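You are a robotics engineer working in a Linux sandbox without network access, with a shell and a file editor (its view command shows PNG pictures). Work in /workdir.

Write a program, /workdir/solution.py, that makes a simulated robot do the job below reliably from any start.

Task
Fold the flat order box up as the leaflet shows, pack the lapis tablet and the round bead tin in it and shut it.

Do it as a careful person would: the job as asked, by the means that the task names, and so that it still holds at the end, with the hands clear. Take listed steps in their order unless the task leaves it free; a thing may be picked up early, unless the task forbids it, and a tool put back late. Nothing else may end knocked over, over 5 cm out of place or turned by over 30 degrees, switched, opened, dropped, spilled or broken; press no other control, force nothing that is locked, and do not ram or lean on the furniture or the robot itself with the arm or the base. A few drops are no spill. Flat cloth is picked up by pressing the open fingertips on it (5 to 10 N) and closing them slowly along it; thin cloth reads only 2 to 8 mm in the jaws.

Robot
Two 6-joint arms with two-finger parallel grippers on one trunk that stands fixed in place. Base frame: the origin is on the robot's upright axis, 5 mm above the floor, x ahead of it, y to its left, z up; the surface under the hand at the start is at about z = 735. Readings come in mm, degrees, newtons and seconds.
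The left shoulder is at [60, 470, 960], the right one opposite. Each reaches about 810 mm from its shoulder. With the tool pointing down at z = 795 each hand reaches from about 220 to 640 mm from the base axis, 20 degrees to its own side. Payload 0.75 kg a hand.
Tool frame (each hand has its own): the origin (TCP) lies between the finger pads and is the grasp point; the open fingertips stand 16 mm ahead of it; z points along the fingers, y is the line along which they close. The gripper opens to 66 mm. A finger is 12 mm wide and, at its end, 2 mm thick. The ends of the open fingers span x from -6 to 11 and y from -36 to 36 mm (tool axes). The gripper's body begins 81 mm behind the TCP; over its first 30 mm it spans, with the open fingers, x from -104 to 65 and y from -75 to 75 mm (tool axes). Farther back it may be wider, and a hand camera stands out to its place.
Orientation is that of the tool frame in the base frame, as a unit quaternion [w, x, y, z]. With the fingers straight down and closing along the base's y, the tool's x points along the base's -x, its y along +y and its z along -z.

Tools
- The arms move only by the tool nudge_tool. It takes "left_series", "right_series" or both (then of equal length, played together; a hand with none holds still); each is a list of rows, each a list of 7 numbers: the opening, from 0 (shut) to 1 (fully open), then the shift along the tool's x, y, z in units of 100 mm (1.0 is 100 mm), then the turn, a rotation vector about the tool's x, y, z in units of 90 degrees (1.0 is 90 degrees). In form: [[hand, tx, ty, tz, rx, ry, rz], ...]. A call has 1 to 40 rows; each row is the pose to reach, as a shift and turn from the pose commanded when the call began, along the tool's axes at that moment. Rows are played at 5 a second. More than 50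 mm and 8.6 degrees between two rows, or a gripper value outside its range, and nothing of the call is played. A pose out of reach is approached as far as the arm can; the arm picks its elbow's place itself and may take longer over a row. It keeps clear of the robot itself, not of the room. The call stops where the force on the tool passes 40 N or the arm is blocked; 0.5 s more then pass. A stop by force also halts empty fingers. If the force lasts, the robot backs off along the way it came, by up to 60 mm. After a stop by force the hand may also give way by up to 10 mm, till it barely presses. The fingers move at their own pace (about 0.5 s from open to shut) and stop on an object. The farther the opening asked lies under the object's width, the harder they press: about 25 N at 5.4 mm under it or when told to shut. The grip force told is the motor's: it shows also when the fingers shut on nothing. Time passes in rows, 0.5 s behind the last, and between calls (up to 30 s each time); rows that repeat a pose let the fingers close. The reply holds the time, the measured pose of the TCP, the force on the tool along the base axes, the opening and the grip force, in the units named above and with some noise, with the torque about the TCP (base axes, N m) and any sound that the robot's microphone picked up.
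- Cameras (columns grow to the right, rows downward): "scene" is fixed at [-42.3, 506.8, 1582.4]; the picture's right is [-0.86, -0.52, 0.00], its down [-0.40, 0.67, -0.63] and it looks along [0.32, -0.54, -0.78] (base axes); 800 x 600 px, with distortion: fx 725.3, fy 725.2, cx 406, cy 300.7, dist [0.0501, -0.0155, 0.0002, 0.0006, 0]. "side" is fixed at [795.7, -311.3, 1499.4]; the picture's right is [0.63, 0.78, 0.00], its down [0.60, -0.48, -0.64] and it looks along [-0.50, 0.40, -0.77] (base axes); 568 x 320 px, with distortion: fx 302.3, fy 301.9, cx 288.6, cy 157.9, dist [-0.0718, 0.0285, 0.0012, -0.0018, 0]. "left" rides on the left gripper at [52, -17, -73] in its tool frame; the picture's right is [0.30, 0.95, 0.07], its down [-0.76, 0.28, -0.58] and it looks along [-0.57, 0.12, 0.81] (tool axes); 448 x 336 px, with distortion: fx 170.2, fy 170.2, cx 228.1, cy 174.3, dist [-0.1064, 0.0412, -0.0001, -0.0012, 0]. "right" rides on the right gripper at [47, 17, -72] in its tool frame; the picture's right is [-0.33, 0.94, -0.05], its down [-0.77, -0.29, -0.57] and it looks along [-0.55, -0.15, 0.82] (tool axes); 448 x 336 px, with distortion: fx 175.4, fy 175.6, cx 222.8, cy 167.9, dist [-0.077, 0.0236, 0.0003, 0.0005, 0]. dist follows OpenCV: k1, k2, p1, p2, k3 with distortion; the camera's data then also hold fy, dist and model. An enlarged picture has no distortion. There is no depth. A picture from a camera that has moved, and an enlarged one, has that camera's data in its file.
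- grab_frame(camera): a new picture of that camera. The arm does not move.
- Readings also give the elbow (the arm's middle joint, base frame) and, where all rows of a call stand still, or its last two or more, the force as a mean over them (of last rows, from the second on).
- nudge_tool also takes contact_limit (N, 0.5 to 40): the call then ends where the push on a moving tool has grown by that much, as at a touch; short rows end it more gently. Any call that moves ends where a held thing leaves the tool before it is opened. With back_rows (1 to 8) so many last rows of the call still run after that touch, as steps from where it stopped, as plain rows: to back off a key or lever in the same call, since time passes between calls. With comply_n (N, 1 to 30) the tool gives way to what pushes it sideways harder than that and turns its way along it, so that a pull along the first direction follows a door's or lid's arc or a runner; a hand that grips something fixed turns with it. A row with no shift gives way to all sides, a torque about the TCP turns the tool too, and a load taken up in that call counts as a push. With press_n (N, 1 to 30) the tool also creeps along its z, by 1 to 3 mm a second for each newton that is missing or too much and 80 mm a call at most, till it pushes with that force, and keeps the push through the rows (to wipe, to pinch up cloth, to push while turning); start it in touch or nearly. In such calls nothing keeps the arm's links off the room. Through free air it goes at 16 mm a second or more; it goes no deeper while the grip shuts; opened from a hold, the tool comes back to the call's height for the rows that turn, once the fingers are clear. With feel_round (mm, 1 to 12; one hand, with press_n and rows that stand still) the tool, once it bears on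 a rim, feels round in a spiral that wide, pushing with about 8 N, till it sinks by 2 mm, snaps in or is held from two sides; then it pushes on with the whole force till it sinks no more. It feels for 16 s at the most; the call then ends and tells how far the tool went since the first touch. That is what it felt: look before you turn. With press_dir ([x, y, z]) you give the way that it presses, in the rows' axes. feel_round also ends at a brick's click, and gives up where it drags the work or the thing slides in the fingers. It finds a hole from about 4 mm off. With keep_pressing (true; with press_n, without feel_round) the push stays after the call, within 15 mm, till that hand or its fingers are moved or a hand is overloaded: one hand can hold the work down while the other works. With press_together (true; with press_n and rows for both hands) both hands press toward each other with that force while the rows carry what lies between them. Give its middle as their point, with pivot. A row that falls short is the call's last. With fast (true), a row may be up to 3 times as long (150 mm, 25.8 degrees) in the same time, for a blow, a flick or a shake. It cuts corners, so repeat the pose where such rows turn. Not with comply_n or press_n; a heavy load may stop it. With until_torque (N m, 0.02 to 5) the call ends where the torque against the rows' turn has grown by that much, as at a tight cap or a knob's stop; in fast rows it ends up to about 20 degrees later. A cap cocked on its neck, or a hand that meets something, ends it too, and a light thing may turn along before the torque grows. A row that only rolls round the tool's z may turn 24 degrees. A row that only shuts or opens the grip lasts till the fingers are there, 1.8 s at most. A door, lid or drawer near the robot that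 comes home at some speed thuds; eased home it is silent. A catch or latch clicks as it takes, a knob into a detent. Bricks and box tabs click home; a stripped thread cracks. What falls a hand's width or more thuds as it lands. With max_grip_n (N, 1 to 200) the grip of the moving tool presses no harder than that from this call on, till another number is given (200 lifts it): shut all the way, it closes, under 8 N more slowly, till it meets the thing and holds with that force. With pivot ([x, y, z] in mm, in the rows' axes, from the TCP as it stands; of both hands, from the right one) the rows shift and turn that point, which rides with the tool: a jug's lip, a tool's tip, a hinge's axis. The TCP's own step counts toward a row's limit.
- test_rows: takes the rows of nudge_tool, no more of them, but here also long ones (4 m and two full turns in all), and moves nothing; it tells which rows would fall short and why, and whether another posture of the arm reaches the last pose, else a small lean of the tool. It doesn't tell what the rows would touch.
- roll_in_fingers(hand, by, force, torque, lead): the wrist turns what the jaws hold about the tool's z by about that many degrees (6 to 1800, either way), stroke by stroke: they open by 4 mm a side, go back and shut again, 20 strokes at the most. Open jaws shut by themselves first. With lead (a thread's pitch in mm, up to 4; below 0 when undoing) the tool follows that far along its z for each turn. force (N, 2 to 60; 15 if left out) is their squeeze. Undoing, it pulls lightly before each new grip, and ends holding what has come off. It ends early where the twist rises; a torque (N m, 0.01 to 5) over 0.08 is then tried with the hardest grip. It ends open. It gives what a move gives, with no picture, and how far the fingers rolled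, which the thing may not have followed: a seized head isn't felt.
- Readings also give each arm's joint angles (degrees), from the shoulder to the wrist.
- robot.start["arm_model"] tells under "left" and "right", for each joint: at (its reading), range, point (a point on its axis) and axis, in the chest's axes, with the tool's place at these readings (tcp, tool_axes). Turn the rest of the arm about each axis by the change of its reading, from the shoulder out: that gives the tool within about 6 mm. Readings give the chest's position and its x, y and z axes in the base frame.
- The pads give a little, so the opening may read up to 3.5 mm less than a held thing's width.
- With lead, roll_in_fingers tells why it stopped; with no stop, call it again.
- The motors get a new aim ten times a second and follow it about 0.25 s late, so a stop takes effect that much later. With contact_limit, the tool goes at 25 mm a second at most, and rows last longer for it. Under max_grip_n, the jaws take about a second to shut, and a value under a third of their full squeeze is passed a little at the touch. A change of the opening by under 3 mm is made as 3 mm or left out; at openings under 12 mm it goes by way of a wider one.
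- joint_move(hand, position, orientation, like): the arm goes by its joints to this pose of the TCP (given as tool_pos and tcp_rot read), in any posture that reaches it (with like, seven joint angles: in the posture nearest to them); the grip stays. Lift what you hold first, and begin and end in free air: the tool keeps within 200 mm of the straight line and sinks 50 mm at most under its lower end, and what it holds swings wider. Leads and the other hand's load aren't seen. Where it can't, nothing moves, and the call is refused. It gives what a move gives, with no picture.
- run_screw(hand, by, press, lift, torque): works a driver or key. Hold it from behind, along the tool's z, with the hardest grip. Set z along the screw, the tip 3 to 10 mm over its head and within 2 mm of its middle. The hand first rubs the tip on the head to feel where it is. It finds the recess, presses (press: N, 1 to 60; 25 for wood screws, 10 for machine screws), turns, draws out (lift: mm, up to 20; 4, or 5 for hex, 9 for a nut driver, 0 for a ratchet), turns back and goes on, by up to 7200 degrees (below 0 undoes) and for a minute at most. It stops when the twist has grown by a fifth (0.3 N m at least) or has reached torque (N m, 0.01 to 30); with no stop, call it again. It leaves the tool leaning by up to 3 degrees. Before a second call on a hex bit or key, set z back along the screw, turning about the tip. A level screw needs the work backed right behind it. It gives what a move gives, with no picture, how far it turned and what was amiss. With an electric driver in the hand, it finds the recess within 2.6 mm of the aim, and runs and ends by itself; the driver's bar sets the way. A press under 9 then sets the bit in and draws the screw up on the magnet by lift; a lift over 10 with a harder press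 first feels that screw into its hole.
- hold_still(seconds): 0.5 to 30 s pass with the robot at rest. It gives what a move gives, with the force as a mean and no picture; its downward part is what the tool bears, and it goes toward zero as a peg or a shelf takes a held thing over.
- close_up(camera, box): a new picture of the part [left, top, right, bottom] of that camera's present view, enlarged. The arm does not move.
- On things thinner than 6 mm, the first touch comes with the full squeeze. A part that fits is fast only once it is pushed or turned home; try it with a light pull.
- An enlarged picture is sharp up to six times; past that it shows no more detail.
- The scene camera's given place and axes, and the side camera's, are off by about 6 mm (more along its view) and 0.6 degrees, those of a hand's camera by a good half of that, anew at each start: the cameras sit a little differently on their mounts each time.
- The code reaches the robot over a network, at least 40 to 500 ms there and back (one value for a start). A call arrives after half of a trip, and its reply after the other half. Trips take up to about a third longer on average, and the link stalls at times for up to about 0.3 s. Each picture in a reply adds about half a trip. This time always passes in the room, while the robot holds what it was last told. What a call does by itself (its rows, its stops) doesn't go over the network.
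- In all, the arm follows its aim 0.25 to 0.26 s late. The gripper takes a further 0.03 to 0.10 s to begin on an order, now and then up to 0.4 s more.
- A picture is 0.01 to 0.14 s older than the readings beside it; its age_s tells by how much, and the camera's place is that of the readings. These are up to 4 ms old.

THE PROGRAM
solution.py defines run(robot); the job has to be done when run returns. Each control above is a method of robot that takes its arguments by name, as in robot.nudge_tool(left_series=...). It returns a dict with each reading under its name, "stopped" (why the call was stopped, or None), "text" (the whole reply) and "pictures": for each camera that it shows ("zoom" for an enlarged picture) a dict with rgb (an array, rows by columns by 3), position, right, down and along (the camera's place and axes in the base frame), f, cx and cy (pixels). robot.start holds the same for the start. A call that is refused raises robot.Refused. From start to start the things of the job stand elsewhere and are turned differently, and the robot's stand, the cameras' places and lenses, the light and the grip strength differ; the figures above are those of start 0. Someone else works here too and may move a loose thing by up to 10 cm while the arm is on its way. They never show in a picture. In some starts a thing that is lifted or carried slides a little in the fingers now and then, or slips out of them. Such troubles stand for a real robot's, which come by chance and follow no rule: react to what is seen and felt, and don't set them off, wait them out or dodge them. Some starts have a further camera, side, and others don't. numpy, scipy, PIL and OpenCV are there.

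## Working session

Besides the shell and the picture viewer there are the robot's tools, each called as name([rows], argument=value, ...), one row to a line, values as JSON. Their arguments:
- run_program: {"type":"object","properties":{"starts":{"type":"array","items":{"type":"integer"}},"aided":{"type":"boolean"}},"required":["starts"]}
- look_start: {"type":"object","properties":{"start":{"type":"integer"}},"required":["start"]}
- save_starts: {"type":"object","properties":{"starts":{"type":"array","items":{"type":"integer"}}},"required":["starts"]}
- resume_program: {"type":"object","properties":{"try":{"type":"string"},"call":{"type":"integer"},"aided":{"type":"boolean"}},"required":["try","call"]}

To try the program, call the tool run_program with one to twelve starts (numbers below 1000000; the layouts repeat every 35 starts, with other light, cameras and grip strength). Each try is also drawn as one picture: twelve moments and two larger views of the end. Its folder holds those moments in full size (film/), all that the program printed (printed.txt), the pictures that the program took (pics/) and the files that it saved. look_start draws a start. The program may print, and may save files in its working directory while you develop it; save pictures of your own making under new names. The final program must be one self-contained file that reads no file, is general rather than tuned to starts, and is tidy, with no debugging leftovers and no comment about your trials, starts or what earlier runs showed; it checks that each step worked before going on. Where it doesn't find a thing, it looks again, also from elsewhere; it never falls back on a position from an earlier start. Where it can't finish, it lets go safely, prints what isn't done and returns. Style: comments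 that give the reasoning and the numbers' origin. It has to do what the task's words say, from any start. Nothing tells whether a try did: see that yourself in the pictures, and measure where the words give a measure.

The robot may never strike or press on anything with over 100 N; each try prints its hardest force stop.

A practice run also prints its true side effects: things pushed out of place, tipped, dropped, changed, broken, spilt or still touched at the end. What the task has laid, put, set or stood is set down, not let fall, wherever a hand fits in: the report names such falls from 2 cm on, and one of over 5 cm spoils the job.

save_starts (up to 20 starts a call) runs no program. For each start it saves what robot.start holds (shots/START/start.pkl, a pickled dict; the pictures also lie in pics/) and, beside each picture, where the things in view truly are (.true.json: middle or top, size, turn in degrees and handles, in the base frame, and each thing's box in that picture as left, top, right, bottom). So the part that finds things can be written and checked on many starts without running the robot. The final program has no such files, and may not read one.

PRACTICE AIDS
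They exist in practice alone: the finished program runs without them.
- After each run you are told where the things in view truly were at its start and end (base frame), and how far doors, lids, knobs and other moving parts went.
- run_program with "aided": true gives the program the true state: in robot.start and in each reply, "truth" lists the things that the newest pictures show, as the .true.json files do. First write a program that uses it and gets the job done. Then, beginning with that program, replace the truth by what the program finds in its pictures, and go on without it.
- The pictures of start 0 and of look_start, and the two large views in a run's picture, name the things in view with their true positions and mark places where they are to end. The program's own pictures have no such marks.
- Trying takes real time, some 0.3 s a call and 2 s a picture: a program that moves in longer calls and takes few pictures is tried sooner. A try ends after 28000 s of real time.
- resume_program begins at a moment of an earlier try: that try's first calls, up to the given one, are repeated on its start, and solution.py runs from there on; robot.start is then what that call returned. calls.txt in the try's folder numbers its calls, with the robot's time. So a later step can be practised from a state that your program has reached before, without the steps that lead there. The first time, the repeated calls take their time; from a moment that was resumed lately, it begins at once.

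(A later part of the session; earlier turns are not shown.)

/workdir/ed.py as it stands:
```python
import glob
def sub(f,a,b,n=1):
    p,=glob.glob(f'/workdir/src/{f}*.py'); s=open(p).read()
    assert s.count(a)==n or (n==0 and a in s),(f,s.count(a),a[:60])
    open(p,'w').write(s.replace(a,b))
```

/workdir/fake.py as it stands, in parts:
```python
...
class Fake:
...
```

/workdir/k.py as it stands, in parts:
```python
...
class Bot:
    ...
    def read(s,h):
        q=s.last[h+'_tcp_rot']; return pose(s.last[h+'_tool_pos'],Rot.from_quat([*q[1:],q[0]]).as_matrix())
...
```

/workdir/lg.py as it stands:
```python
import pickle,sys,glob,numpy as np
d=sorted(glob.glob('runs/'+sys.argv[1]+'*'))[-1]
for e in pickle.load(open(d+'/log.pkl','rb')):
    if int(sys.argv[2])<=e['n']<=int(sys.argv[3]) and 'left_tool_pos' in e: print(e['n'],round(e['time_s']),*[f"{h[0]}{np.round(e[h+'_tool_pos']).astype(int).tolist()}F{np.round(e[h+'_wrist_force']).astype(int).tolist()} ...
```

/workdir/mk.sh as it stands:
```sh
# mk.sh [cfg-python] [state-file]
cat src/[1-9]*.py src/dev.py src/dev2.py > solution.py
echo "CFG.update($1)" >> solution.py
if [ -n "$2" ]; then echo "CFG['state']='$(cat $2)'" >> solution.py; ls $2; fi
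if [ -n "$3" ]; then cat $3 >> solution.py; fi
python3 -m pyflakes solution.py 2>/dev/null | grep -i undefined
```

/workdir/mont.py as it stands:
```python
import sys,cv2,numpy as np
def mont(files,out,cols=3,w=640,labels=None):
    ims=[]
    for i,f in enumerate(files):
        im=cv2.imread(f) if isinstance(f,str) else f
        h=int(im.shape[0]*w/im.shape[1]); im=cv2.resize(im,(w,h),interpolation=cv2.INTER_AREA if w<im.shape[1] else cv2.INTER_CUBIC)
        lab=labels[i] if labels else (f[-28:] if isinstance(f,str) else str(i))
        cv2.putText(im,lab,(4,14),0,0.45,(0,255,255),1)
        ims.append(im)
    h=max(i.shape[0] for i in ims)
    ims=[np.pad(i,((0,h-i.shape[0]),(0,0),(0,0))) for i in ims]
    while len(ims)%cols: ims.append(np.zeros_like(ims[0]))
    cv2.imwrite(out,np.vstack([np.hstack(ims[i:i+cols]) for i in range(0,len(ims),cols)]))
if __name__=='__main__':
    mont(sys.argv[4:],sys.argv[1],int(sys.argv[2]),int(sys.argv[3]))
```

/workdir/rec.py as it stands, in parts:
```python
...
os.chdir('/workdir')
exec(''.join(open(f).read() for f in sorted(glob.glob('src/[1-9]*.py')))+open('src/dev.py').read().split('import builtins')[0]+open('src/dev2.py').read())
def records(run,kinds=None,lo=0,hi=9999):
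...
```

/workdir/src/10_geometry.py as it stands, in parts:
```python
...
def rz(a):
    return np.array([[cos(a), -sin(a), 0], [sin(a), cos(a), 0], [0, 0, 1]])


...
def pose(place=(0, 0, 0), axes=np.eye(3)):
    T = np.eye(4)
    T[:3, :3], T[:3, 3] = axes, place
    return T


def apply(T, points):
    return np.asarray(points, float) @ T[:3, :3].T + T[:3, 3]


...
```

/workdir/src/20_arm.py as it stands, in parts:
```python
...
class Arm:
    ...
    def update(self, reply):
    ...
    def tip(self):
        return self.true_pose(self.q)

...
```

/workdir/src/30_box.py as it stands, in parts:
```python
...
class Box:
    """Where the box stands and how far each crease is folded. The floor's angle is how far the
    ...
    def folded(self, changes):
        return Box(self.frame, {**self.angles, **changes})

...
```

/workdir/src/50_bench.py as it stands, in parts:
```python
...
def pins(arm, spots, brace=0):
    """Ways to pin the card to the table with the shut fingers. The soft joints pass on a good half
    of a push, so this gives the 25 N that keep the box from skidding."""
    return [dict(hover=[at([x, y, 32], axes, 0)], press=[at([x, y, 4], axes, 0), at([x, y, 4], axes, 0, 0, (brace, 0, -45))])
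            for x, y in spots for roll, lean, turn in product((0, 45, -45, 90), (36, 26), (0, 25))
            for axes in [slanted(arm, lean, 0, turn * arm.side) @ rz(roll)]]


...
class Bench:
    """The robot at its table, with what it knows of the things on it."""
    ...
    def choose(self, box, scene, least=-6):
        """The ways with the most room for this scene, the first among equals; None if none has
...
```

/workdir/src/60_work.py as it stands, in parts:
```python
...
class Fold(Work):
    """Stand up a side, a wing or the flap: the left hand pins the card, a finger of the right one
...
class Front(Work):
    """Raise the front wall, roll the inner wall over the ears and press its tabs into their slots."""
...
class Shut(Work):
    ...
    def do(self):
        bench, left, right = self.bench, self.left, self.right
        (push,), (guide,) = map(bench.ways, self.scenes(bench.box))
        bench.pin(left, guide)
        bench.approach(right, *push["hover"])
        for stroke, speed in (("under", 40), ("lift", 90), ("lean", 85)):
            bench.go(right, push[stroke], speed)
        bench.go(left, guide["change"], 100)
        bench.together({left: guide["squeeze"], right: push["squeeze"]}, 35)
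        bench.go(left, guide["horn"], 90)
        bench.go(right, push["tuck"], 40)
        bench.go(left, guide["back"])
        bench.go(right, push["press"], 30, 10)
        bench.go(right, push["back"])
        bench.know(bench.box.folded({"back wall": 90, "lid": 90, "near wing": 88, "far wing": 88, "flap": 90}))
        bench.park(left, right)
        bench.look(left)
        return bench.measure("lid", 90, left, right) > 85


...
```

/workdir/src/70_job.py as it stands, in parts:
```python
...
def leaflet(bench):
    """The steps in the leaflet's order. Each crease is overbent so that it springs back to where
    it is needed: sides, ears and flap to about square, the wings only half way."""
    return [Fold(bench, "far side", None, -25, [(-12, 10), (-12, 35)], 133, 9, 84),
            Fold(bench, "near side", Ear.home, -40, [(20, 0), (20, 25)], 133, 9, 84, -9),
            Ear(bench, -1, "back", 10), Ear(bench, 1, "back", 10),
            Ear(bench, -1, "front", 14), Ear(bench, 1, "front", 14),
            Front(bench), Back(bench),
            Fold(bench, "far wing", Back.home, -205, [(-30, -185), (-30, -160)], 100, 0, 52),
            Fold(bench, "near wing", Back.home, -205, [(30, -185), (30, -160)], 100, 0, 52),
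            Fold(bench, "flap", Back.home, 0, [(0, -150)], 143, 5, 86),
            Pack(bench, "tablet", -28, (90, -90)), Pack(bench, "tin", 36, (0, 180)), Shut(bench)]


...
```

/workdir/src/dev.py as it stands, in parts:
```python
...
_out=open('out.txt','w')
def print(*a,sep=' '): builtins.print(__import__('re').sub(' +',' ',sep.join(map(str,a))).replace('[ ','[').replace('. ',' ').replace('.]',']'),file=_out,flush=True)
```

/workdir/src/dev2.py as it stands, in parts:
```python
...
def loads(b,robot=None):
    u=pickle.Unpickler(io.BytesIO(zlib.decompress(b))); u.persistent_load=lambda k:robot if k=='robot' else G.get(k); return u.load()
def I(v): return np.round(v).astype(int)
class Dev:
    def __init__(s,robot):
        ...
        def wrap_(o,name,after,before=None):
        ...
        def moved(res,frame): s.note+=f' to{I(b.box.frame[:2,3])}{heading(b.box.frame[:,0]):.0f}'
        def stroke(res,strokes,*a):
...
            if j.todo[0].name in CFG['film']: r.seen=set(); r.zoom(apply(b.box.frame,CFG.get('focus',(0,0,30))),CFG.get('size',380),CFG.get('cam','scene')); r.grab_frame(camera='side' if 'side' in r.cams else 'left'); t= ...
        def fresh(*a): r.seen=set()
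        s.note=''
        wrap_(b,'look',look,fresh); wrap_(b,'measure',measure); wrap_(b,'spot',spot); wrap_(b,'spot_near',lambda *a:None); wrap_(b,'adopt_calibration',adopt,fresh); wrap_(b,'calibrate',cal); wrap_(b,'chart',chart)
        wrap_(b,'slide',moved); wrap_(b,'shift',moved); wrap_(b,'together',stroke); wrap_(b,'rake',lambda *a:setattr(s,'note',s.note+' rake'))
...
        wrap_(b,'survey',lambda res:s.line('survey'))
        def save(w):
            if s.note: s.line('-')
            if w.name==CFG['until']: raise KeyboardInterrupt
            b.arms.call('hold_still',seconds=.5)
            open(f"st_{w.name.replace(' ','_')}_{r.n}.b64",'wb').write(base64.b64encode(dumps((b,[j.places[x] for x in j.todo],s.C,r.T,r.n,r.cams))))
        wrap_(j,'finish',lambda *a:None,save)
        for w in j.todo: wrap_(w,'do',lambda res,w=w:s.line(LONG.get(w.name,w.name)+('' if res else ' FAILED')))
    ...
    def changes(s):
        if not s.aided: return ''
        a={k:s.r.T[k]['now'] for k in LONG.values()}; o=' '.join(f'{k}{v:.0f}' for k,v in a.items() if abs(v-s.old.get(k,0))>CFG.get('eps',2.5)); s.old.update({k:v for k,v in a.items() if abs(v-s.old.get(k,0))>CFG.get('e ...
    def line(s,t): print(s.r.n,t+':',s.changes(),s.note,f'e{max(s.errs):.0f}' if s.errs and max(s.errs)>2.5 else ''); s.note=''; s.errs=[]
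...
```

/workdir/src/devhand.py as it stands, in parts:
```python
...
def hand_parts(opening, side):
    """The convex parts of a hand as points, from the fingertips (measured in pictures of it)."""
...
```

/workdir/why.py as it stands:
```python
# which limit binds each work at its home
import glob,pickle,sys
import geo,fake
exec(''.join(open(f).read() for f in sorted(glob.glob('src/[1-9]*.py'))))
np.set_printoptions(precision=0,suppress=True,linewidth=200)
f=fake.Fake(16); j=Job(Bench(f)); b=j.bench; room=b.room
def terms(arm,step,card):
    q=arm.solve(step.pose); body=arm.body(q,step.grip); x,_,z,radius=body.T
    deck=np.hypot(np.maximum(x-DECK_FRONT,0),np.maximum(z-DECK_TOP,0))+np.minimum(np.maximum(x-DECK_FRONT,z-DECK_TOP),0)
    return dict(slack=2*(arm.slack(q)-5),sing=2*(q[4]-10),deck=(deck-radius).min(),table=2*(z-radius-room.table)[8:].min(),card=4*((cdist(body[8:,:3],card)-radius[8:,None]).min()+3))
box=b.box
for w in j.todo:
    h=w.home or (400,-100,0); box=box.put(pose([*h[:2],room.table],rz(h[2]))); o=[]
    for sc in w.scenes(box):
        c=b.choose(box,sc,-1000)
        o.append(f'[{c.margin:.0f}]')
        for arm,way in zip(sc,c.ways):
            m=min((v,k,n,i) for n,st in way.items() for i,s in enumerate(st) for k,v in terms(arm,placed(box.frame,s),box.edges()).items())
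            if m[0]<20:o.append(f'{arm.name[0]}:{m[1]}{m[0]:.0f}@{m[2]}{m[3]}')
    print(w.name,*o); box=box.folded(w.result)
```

View /workdir/tmp/m.jpg

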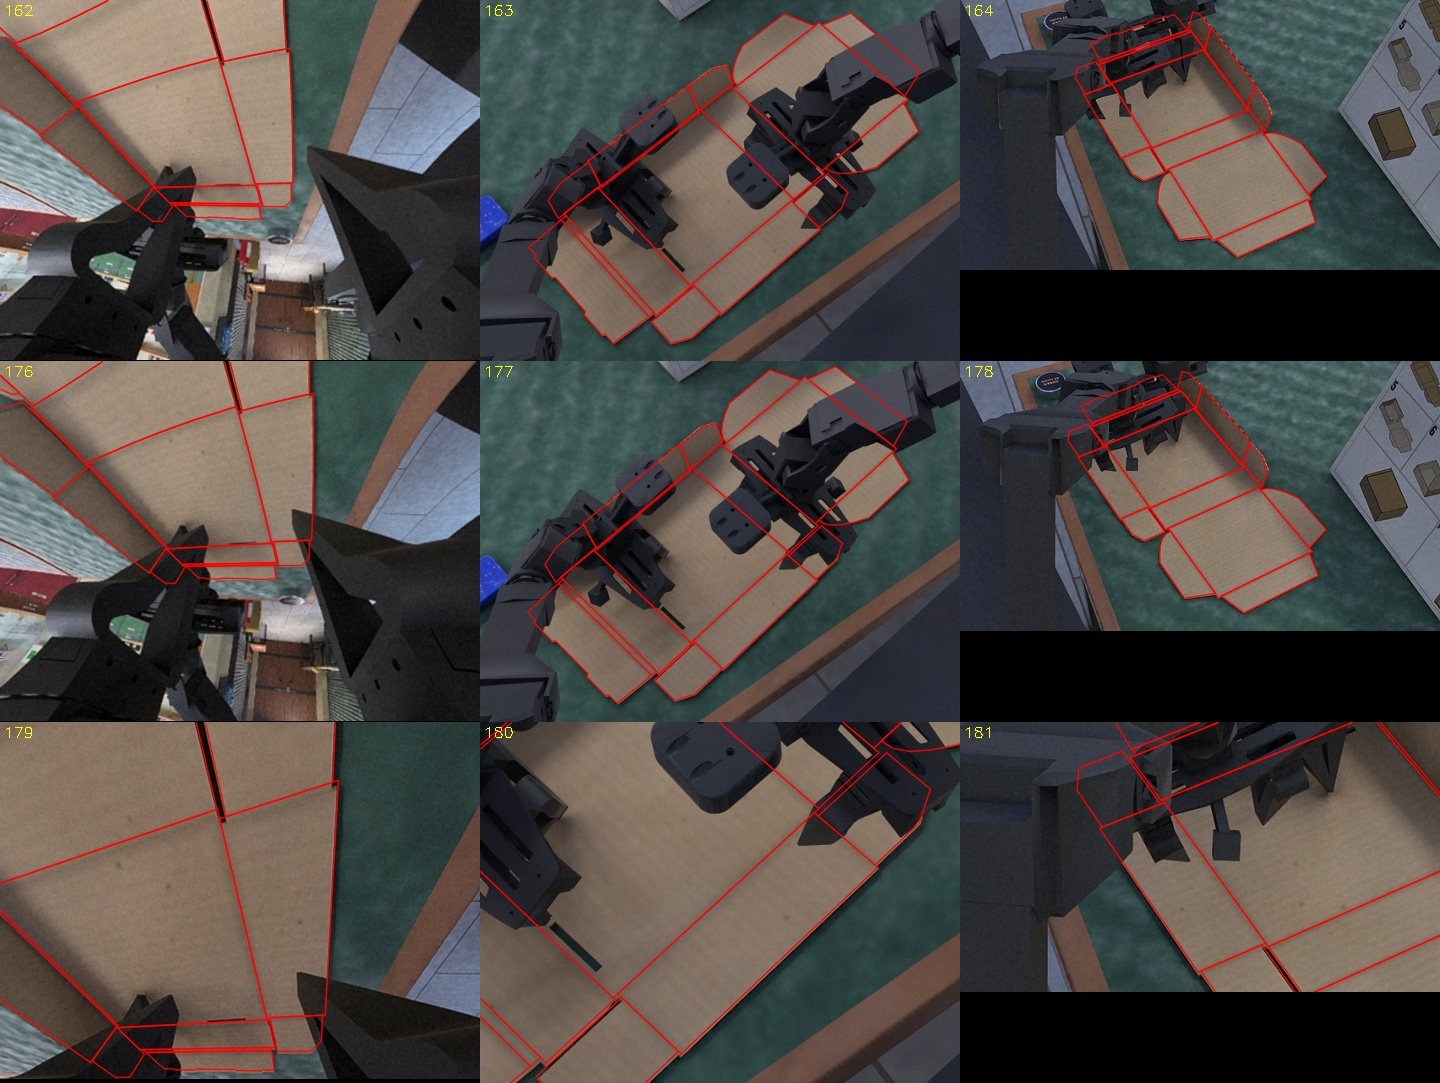

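```bash
cd /workdir && python3 - <<'E'
s=open('/workdir/src/dev2.py').read()
s=s.replace("        wrap_(b,'survey',","""        if CFG.get('split'):
            tg=b.together
            def g(st,speed=60,rest=0):
                n=max(map(len,st.values())); k=CFG['split']
                for i in range(0,n,k): tg({a:x[i:i+k] for a,x in st.items()},speed,rest*(i+k>=n))
            b.together=g
        wrap_(b,'survey',""")
s=s.replace("""{I((inv(t.frame)@a.tip)[:3,3])} e""","""{(inv(t.frame)@a.tip@pose([0,CFG.get('finger',0)*a.width/2,0]))[:3,3].round(CFG.get('dec',0))} e""")
s=s.replace("if abs(v-s.old.get(k,0))>2.5","if abs(v-s.old.get(k,0))>CFG.get('eps',2.5)")
s=s.replace("        def stroke(res,strokes,*a):\n","        def stroke(res,strokes,*a):\n            if r.n>CFG.get('stop',1e9): raise KeyboardInterrupt\n")
open('/workdir/src/dev2.py','w').write(s)
s=open('/workdir/src/dev.py').read()
s=s.replace(".replace('[ ','[')",".replace('[ ','[').replace('. ',' ').replace('.]',']')")
open('/workdir/src/dev.py','w').write(s)
E
bash mk.sh "film=['near side'],split=1,finger=1,dec=1,eps=.3,focus=(-125,-40,5),size=150,stop=215" runs/058_start17/st_near_side_137.b64
```

```text
runs/058_start17/st_near_side_137.b64
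```

resume_program(try="058_start17", call=137, aided=true)

```text
start 17: the program ran to its end; ended at 266 s after 81 calls; force stops 0; side effects: order box is still touched; picture: runs/059_start17/film.png
truly, at the start (base frame, mm): flat order box middle [386.0, -225.0, 747.0], turned -151.0 degrees; lapis tablet middle [599.0, 21.0, 753.0], turned -34.0 degrees; flat order box inside top [387.0, -226.0, 748.0], turned -151.0 degrees; round bead tin middle [411.0, 29.0, 754.0], turned -127.0 degrees; flat order box inner wall middle [312.0, -89.0, 747.0], turned to 0.0 degrees (shut 90.0, open 0.0); flat order box left front ear middle [429.0, -84.0, 747.0], turned to -0.0 degrees (shut 90.0, open 0.0); flat order box wall top middle [325.0, -112.0, 747.0], turned to -0.0 degrees (shut 90.0, open 0.0); flat order box front wall middle [338.0, -136.0, 747.0], turned to -0.0 degrees (shut 90.0, open 0.0); flat order box right back ear middle [342.0, -363.0, 747.0], turned to 0.0 degrees (shut 90.0, open 0.0); flat order box back wall middle [434.0, -313.0, 747.0], turned to -0.0 degrees (shut 90.0, open 0.0); flat order box right side middle [293.0, -276.0, 747.0], turned to -0.0 degrees (shut 90.0, open 0.0); flat order box right lid wing middle [398.0, -445.0, 747.0], turned to 0.0 degrees (shut 90.0, open 0.0); flat order box lid middle [480.0, -397.0, 747.0], turned to 0.0 degrees (shut 90.0, open 0.0); flat order box left back ear middle [527.0, -262.0, 747.0], turned to 0.0 degrees (shut 90.0, open 0.0); flat order box left side middle [479.0, -174.0, 747.0], turned to -0.0 degrees (shut 90.0, open 0.0); flat order box left lid wing middle [565.0, -354.0, 747.0], turned to 0.0 degrees (shut 90.0, open 0.0)
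truly, at the end (base frame, mm): flat order box middle [429.0, 15.0, 747.0], turned -177.0 degrees; lapis tablet middle [556.0, 225.0, 753.0], turned -89.0 degrees; flat order box inside top [429.0, 14.0, 748.0], turned -177.0 degrees; round bead tin middle [316.0, 253.0, 754.0], turned 172.0 degrees; flat order box right side middle [323.0, 9.0, 747.0], turned to 0.3 degrees (shut 90.0, open 0.0); flat order box front wall middle [423.0, 116.0, 747.0], turned to 0.1 degrees (shut 90.0, open 0.0); flat order box left side middle [517.0, 20.0, 770.0], turned to 73.9 degrees (shut 90.0, open 0.0); flat order box right back ear middle [329.0, -91.0, 747.0], turned to 0.0 degrees (shut 90.0, open 0.0); flat order box left front ear middle [511.0, 123.0, 770.0], turned to 0.0 degrees (shut 90.0, open 0.0); flat order box wall top middle [421.0, 143.0, 747.0], turned to 0.0 degrees (shut 90.0, open 0.0); flat order box back wall middle [435.0, -85.0, 747.0], turned to 0.0 degrees (shut 90.0, open 0.0); flat order box inner wall middle [420.0, 170.0, 747.0], turned to 0.0 degrees (shut 90.0, open 0.0); flat order box right front ear middle [317.0, 111.0, 747.0], turned to 0.0 degrees (shut 90.0, open 0.0); flat order box left back ear middle [523.0, -80.0, 770.0], turned to 0.0 degrees (shut 90.0, open 0.0); flat order box right lid wing middle [345.0, -189.0, 747.0], turned to 0.0 degrees (shut 90.0, open 0.0); flat order box lid middle [440.0, -181.0, 747.0], turned to -0.0 degrees (shut 90.0, open 0.0)
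truly, parts that move: flat order box inner wall turns from 90 (shut) to 0 (open) degrees: 0 at the start, 0 to 0 on the way, 0 at the end; flat order box left front ear turns from 90 (shut) to 0 (open) degrees: -0 at the start, -0 to -0 on the way, 0 at the end; flat order box wall top turns from 90 (shut) to 0 (open) degrees: -0 at the start, -0 to -0 on the way, 0 at the end; flat order box front wall turns from 90 (shut) to 0 (open) degrees: -0 at the start, -0 to 0.1 on the way, 0.1 at the end; flat order box right back ear turns from 90 (shut) to 0 (open) degrees: 0 at the start, 0 to 0.1 on the way, 0 at the end; flat order box back wall turns from 90 (shut) to 0 (open) degrees: -0 at the start, -0 to -0 on the way, 0 at the end; flat order box right side turns from 90 (shut) to 0 (open) degrees: -0 at the start, -0 to 0.3 on the way, 0.3 at the end; flat order box right lid wing turns from 90 (shut) to 0 (open) degrees: 0 at the start, 0 to 0 on the way, 0 at the end
```

```bash
cd /workdir && cat $(ls -d runs/* | tail -1)/out.txt
```

```text
 151 Ls90 [8 1 0] |r[79.4 -29.9 25.5] e[1 1 1] w2 F[-9 -6 2]
 166 Ls74 [0 0 0] |l[20.3 24.6 5.7] e[1 -1 2] w0 F[-5 5 5]
 169 [0 0 0] |l[20.5 24.5 5.1] e[0 -1 1] w0 F[12 -5 23]
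 178 [0 0 0] |r[-135.3 -39.2 4.9] e[1 0 0] w66 F[-3 -5 3]
 181 [0 0 0] |r[-135.1 -39 2.3] e[1 1 2] w66 F[-2 -4 9]
 184 [0 0 0] |r[-132 -38.1 2 ] e[-5 2 1] w66 F[-12 -9 11]
 187 [0 0 0] |r[-128.7 -38.2 2.2] e[0 1 1] w66 F[-12 6 0]
 190 [5 0 3] |r[-105 -39.8 18.8] e[31 -7 11] w66 F[0 1 -3]
 193 [5 0 3] |r[-102 -39.4 25.8] e[32 -6 11] w66 F[1 -1 -4]
 196 [5 0 3] |r[-98.9 -39.4 33.2] e[32 -6 11] w66 F[-1 0 -4]
 199 [5 0 3] |r[-140.1 -31.9 21.1] e[-1 1 3] w66 F[2 2 0]
 202 [5 0 3] |r[-146.6 -33.3 10.7] e[-1 0 -1] w66 F[1 1 3]
 205 [5 0 3] |r[-140.7 -32.9 2.2] e[1 0 0] w66 F[-3 -5 4]
 208 [5 0 3] |r[-134.3 -32.4 2.2] e[-1 1 0] w66 F[-4 -5 1]
 211 [5 0 3] |r[-129.5 -35.3 3.1] e[4 -2 1] w66 F[-3 -1 -2]
 214 [5 0 3] |r[-118.9 -32.8 15.7] e[11 0 7] w59 F[0 1 -4]
 217 [5 0 3] |r[-113.6 -33.4 23.4] e[11 0 7] w56 F[0 0 -4]
end 266 s cpu 3
```

```bash
cd /workdir && f=$(ls runs/059*/pics/*zoom.png | tail -14 | head -6); python3 mont.py tmp/m.jpg 3 520 $f
```

```text
(no output)
```

View /workdir/tmp/m.jpg

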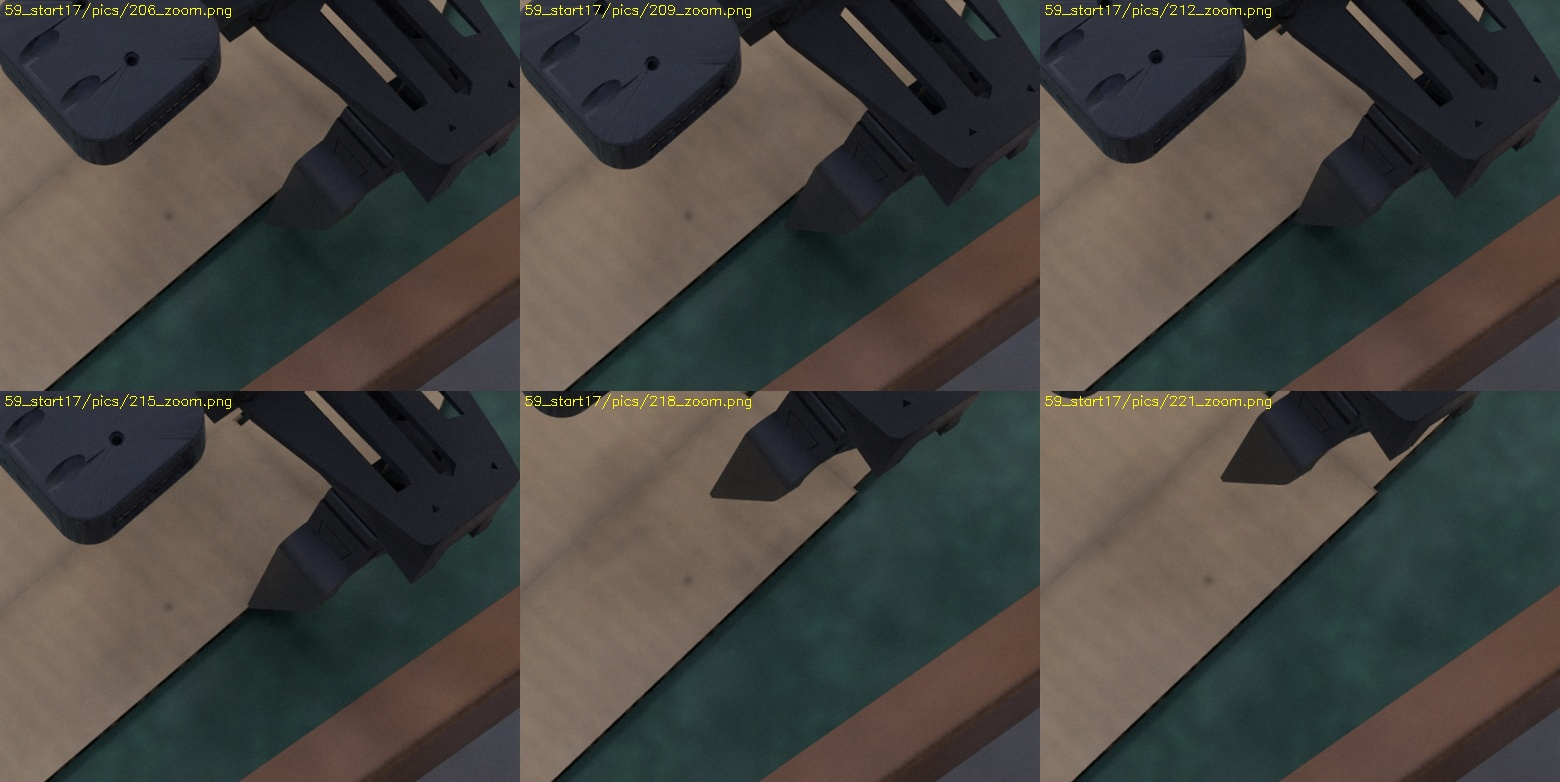

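```bash
cd /workdir && export OMP_NUM_THREADS=1 OPENBLAS_NUM_THREADS=1 && cat > t1.py <<'E'
import glob,fake
src=''.join(open(f).read() for f in sorted(glob.glob('src/[1-9]*.py')))
exec(src.replace('product((0, 45, -45, 90), (36, 26), (0, 25))','OPT'))
OPT=list(product((0,45,-45,90,-90),(36,26,45),(0,25,-25)))
b=Bench(fake.Fake(16))
for name,home,along,spots,pre in(('near side',(415,10,0),-20,[(x,y) for x in(0,20) for y in(-20,-5,10)],{'far side':80}),('far side',(390,-100,-10),-20,[(x,y) for x in(0,-20) for y in(-20,-5)],{}),('far side',(380,-190,25),-20,[(0,-20),(-20,-20)],{}),
   ('far wing',(405,112,0),-205,[(x,y) for x in(-10,-30) for y in(-205,-190)],None),('near wing',(405,112,0),-205,[(x,y) for x in(10,30) for y in(-205,-190)],None)):
    box=Box(pose([*home[:2],738],rz(home[2]))).folded(pre if pre is not None else {**Front.result,'near back ear':90,'far back ear':90}); o=[]
    for sp in spots:
        w=Fold(b,name,None,along,[sp],133 if 'side' in name else 100,9,84); c=b.choose(box,w.scene,-60)
        ix=[[i for i,x in enumerate(ws) if x is way][0] for ws,way in zip(w.scene.values(),c.ways)] if c else 0
        o.append(f"{sp}:{c.margin:.0f} r{ix[0]} {OPT[ix[1]]}".replace(', ',',') if c else f'{sp}:-')
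    print(name,*o,sep=' | ')
E
python3 t1.py
```

```text
near side | (0,-20):11 r4 (0,45,-25) | (0,-5):14 r1 (0,45,-25) | (0,10):20 r1 (-90,45,0) | (20,-20):12 r4 (-90,45,0) | (20,-5):20 r1 (-90,45,0) | (20,10):20 r1 (-90,36,0)
far side | (0,-20):14 r0 (-45,45,25) | (0,-5):16 r0 (90,36,25) | (-20,-20):17 r0 (90,36,25) | (-20,-5):20 r0 (0,36,25)
far side | (0,-20):-30 r4 (0,26,-25) | (-20,-20):-30 r4 (0,26,25)
far wing | (-10,-205):20 r4 (45,36,25) | (-10,-190):19 r4 (0,36,25) | (-30,-205):19 r4 (45,45,0) | (-30,-190):20 r4 (0,36,0)
near wing | (10,-205):5 r4 (-90,45,0) | (10,-190):5 r4 (-45,45,0) | (30,-205):5 r4 (-90,45,25) | (30,-190):7 r2 (0,45,0)
```

```bash
cd /workdir && export OMP_NUM_THREADS=1 OPENBLAS_NUM_THREADS=1 && cat > gap.py <<'E'
# gap between the hands along a run's log: gap.py run lo hi below
from rec import *
exec(open('src/devhand.py').read())
d=sorted(glob.glob('runs/'+sys.argv[1]+'*'))[-1]; b=loads(base64.b64decode(open(glob.glob(d+'/*.b64')[0]).read()))[0]; o=[]
for e in pickle.load(open(d+'/log.pkl','rb')):
    if int(sys.argv[2])<=e['n']<=int(sys.argv[3]) and 'left_tool_pos' in e:
        for a in b.arms.both: a.update(e)
        P=[apply(a.tip,np.vstack(hand_parts(a.width,a.side))) for a in b.arms.both]
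        if norm(P[0].mean(0)-P[1].mean(0))>300: continue
        D=cdist(*P); ix=np.unravel_index(D.argmin(),D.shape)
        if D.min()<float(sys.argv[4]): print(e['n'],round(D.min()),*[I(apply(inv(a.tip),p[i])) for a,p,i in zip(b.arms.both,P,ix)],I(b.left.force),I(b.right.force))
E
python3 gap.py 058_start7 90 640 16; python3 - <<'E'
import pickle
for e in pickle.load(open('/workdir/runs/058_start7/log.pkl','rb')):
    if e['n']==101: print(e['text'][:420])
E
```

```text
270 7 [-114   28 -120] [-114    7 -112] [-6  7  2] [-1  0 28]
448 13 [-37  77 -93] [-37  77 -88] [ 0 -2 27] [13  5 -5]
449 12 [-37  77 -88] [-28  47 -66] [ 0 -2 26] [10  3  0]
time_s: 135.2
left_tool_pos: [386.0, -57.8, 761.8]
left_tcp_rot: [0.227, 0.699, 0.636, -0.237]
left_wrist_force: [0.5, -1.1, -0.3]
left_moment: [0.07, 0.1, -0.12]
left_grip_width: 0.0
left_gripper_force: 0.1
left_joint angles: [50.4, 53.9, 0.0, 70.6, 47.4, 35.4, -79.8]
left_elbow: [236.9, 256.0, 1089.1]
right_tool_pos: [480.3, -118.0, 762.5]
right_tcp_rot: [0.076, -0.629, 0.733, 0.248]
right_wrist_force: [-2.7, -1.7,
```

```bash
cd /workdir && python3 - <<'E'
from ed import *
sub('50','product((0, 45, -45, 90), (36, 26), (0, 25))','product((0, 45, -45, 90, -90), (36, 45, 26), (0, 25))')
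sub('50','(brace, 0, -45)','(brace, 0, -42)')
sub('70','None, -25, [(-12, 10), (-12, 35)], 133, 9, 84)','None, -20, [(-15, -10)], 138, 9, 84)')
sub('70','Ear.home, -40, [(20, 0), (20, 25)], 133, 9, 84, -9)','Ear.home, -20, [(15, -10)], 138, 9, 84, -9)')
sub('70','[(-30, -185), (-30, -160)]','[(-30, -190), (-30, -175)]')
sub('70','[(30, -185), (30, -160)]','[(30, -190), (30, -175)]')
E
python3 why.py; bash mk.sh "film=['lid'],split=2,focus=(0,-30,70),size=380,stop=700" runs/058_start7/st_lid_600.b64
```

```text
far side [17] l:slack17@press0
near side [20]
near back ear [20]
far back ear [20]
near front ear [20]
far front ear [20]
front wall [12] l:slack12@down2 [17] r:slack17@hover0 [19] l:slack19@pinch0
back wall [20] [20]
far wing [20] r:slack20@land1
near wing [8] l:card8@press0
flap [20]
tablet [20] [20]
tin [20] [20]
lid [20] [20]
runs/058_start7/st_lid_600.b64
```

resume_program(try="058_start7", call=600, aided=true)

```text
start 7: the program ran to its end; ended at 900 s after 102 calls; force stops 2, the hardest at 40 N; side effects: order box roll is still touched; picture: runs/060_start7/film.png
truly, at the start (base frame, mm): flat order box middle [391.0, -75.0, 736.0], turned 173.0 degrees; lapis tablet middle [486.0, 283.0, 742.0], turned 86.0 degrees; flat order box inside top [390.0, -76.0, 737.0], turned 173.0 degrees; round bead tin middle [370.0, 200.0, 743.0], turned 9.0 degrees; flat order box inner wall middle [410.0, 79.0, 736.0], turned to 0.0 degrees (shut 90.0, open 0.0); flat order box wall top middle [407.0, 52.0, 736.0], turned to -0.0 degrees (shut 90.0, open 0.0); flat order box front wall middle [403.0, 25.0, 736.0], turned to -0.0 degrees (shut 90.0, open 0.0); flat order box right front ear middle [299.0, 40.0, 736.0], turned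 to -0.0 degrees (shut 90.0, open 0.0); flat order box right back ear middle [273.0, -161.0, 736.0], turned to 0.0 degrees (shut 90.0, open 0.0); flat order box back wall middle [378.0, -175.0, 736.0], turned to -0.0 degrees (shut 90.0, open 0.0); flat order box right side middle [286.0, -61.0, 736.0], turned to -0.0 degrees (shut 90.0, open 0.0); flat order box left front ear middle [508.0, 14.0, 736.0], turned to -0.0 degrees (shut 90.0, open 0.0); flat order box right lid wing middle [271.0, -260.0, 736.0], turned to 0.0 degrees (shut 90.0, open 0.0); flat order box lid middle [366.0, -269.0, 736.0], turned to 0.0 degrees (shut 90.0, open 0.0); flat order box left back ear middle [483.0, -187.0, 736.0], turned to 0.0 degrees (shut 90.0, open 0.0); flat order box left side middle [495.0, -88.0, 736.0], turned to -0.0 degrees (shut 90.0, open 0.0)
truly, at the end (base frame, mm): flat order box middle [404.0, 117.0, 736.0], turned -164.0 degrees; lapis tablet middle [351.0, 120.0, 745.0], turned 108.0 degrees; flat order box inside top [405.0, 115.0, 737.0], turned -164.0 degrees; round bead tin middle [429.0, 119.0, 746.0], turned 39.0 degrees; flat order box wall top middle [385.0, 187.0, 784.0], turned to 79.3 degrees (shut 90.0, open 0.0); flat order box inner wall middle [386.0, 184.0, 761.0], turned to 99.7 degrees (shut 90.0, open 0.0); flat order box front wall middle [384.0, 191.0, 760.0], turned to 90.2 degrees (shut 90.0, open 0.0); flat order box right side middle [326.0, 95.0, 760.0], turned to 89.6 degrees (shut 90.0, open 0.0); flat order box left side middle [483.0, 139.0, 760.0], turned to 89.9 degrees (shut 90.0, open 0.0); flat order box right back ear middle [372.0, 30.0, 760.0], turned to 86.4 degrees (shut 90.0, open 0.0); flat order box left back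 ear middle [477.0, 60.0, 760.0], turned to 87.2 degrees (shut 90.0, open 0.0); flat order box back wall middle [430.0, 27.0, 753.0], turned to 46.7 degrees (shut 90.0, open 0.0); flat order box lid middle [440.0, -9.0, 839.0], turned to 25.7 degrees (shut 90.0, open 0.0); flat order box left lid wing middle [516.0, 28.0, 847.0], turned to 71.1 degrees (shut 90.0, open 0.0); flat order box right lid wing middle [351.0, -22.0, 846.0], turned to 47.7 degrees (shut 90.0, open 0.0); flat order box lid flap middle [442.0, -15.0, 918.0], turned to 73.1 degrees (shut 90.0, open 0.0)
truly, parts that move: flat order box inner wall turns from 90 (shut) to 0 (open) degrees: 0 at the start, 0 to 110.4 on the way, 99.7 at the end; flat order box wall top turns from 90 (shut) to 0 (open) degrees: -0 at the start, -0 to 86.7 on the way, 79.3 at the end; flat order box front wall turns from 90 (shut) to 0 (open) degrees: -0 at the start, -0 to 90.6 on the way, 90.2 at the end; flat order box right front ear turns from 90 (shut) to 0 (open) degrees: -0 at the start, -0 to 168.2 on the way, 89.6 at the end; flat order box right back ear turns from 90 (shut) to 0 (open) degrees: 0 at the start, 0 to 171 on the way, 86.4 at the end; flat order box back wall turns from 90 (shut) to 0 (open) degrees: -0 at the start, -1.2 to 87.2 on the way, 46.7 at the end; flat order box right side turns from 90 (shut) to 0 (open) degrees: -0 at the start, -0 to 129.5 on the way, 89.6 at the end; flat order box left front ear turns from 90 (shut) to 0 (open) degrees: -0 at the start, -7.9 to 164.4 on the way, 89.6 at the end
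```

```bash
cd /workdir && cat $(ls -d runs/* | tail -1)/out.txt;  f=$(ls runs/060*/pics/*zoom.png | tail -22 | head -16); python3 mont.py tmp/m.jpg 4 400 $f
```

```text
 612 Rs90 Ls90 Rf90 Lf90 Rb86 Lb87 F90 T79 I100 Bk14 Rw48 Lw50 Fl86 [-2 0 0] |l[2 76 51] e[-1 3 -3] w0 F[-1 0 8]
 620 [0 0 0] |r[-40 -230 30] e[-1 1 -1] w66 F[-4 -2 2]
 623 [0 3 0] |r[-40 -216 117] e[-1 1 -2] w66 F[0 0 -4]
 626 Lid6 [0 15 0] |r[-39 -156 171] e[0 0 0] w66 F[1 -1 -3]
 629 Bk85 Lid8 [0 0 0] |r[-39 -55 181] e[0 0 -3] w66 F[-5 -7 1]
 632 Rb90 Lid26 Rw36 [0 3 0] |r[-78 -26 130] e[1 -1 -1] w66 F[-3 -10 1]
 635 Lid43 [0 2 0] |r[-79 -5 111] e[1 -2 0] w66 F[-2 -9 2]
 638 [0 2 0] |l[19 97 72] e[-1 -1 2] w0 F[5 -3 -3]
 641 Lb90 [0 3 -1] |l[114 11 102] e[2 1 1] w0 F[-9 3 2]
 644 Lid33 Rw40 Lw88 [11 4 1] |l[83 -5 122] e[0 2 3] w0 F[11 -2 0] |r[-75 -19 128] e[1 0 1] w66 F[-9 -10 1]
 647 Lid29 Rw45 Lw128 [19 9 3] |l[65 -7 121] e[9 8 2] w0 F[27 7 -2] |r[-73 -18 127] e[-6 3 0] w66 F[-22 -20 4]
 650 Lid40 Rw50 Lw122 Fl92 [22 8 5] |l[65 8 104] e[10 12 0] w0 F[19 13 2] |r[-70 -5 116] e[-1 -1 2] w66 F[-18 -12 7]
 # 651 stopped in row 7 (right hand): the force on the tool passed its limit at 40 N (the readings are from after the stop); the commande
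lid: a hand was stopped
LOOK FAILED
665 look err [-34.2 -78.8 -48.4]
lid: the box has moved
LOOK FAILED
 680 Rb86 Lb87 Bk47 Lid26 Lw71 Fl73 [0 3 1] |l[-81 0 26] e[1 1 0] w2 F[-3 6 1]
LOOK FAILED
LOOK FAILED
end 900 s cpu 15
```

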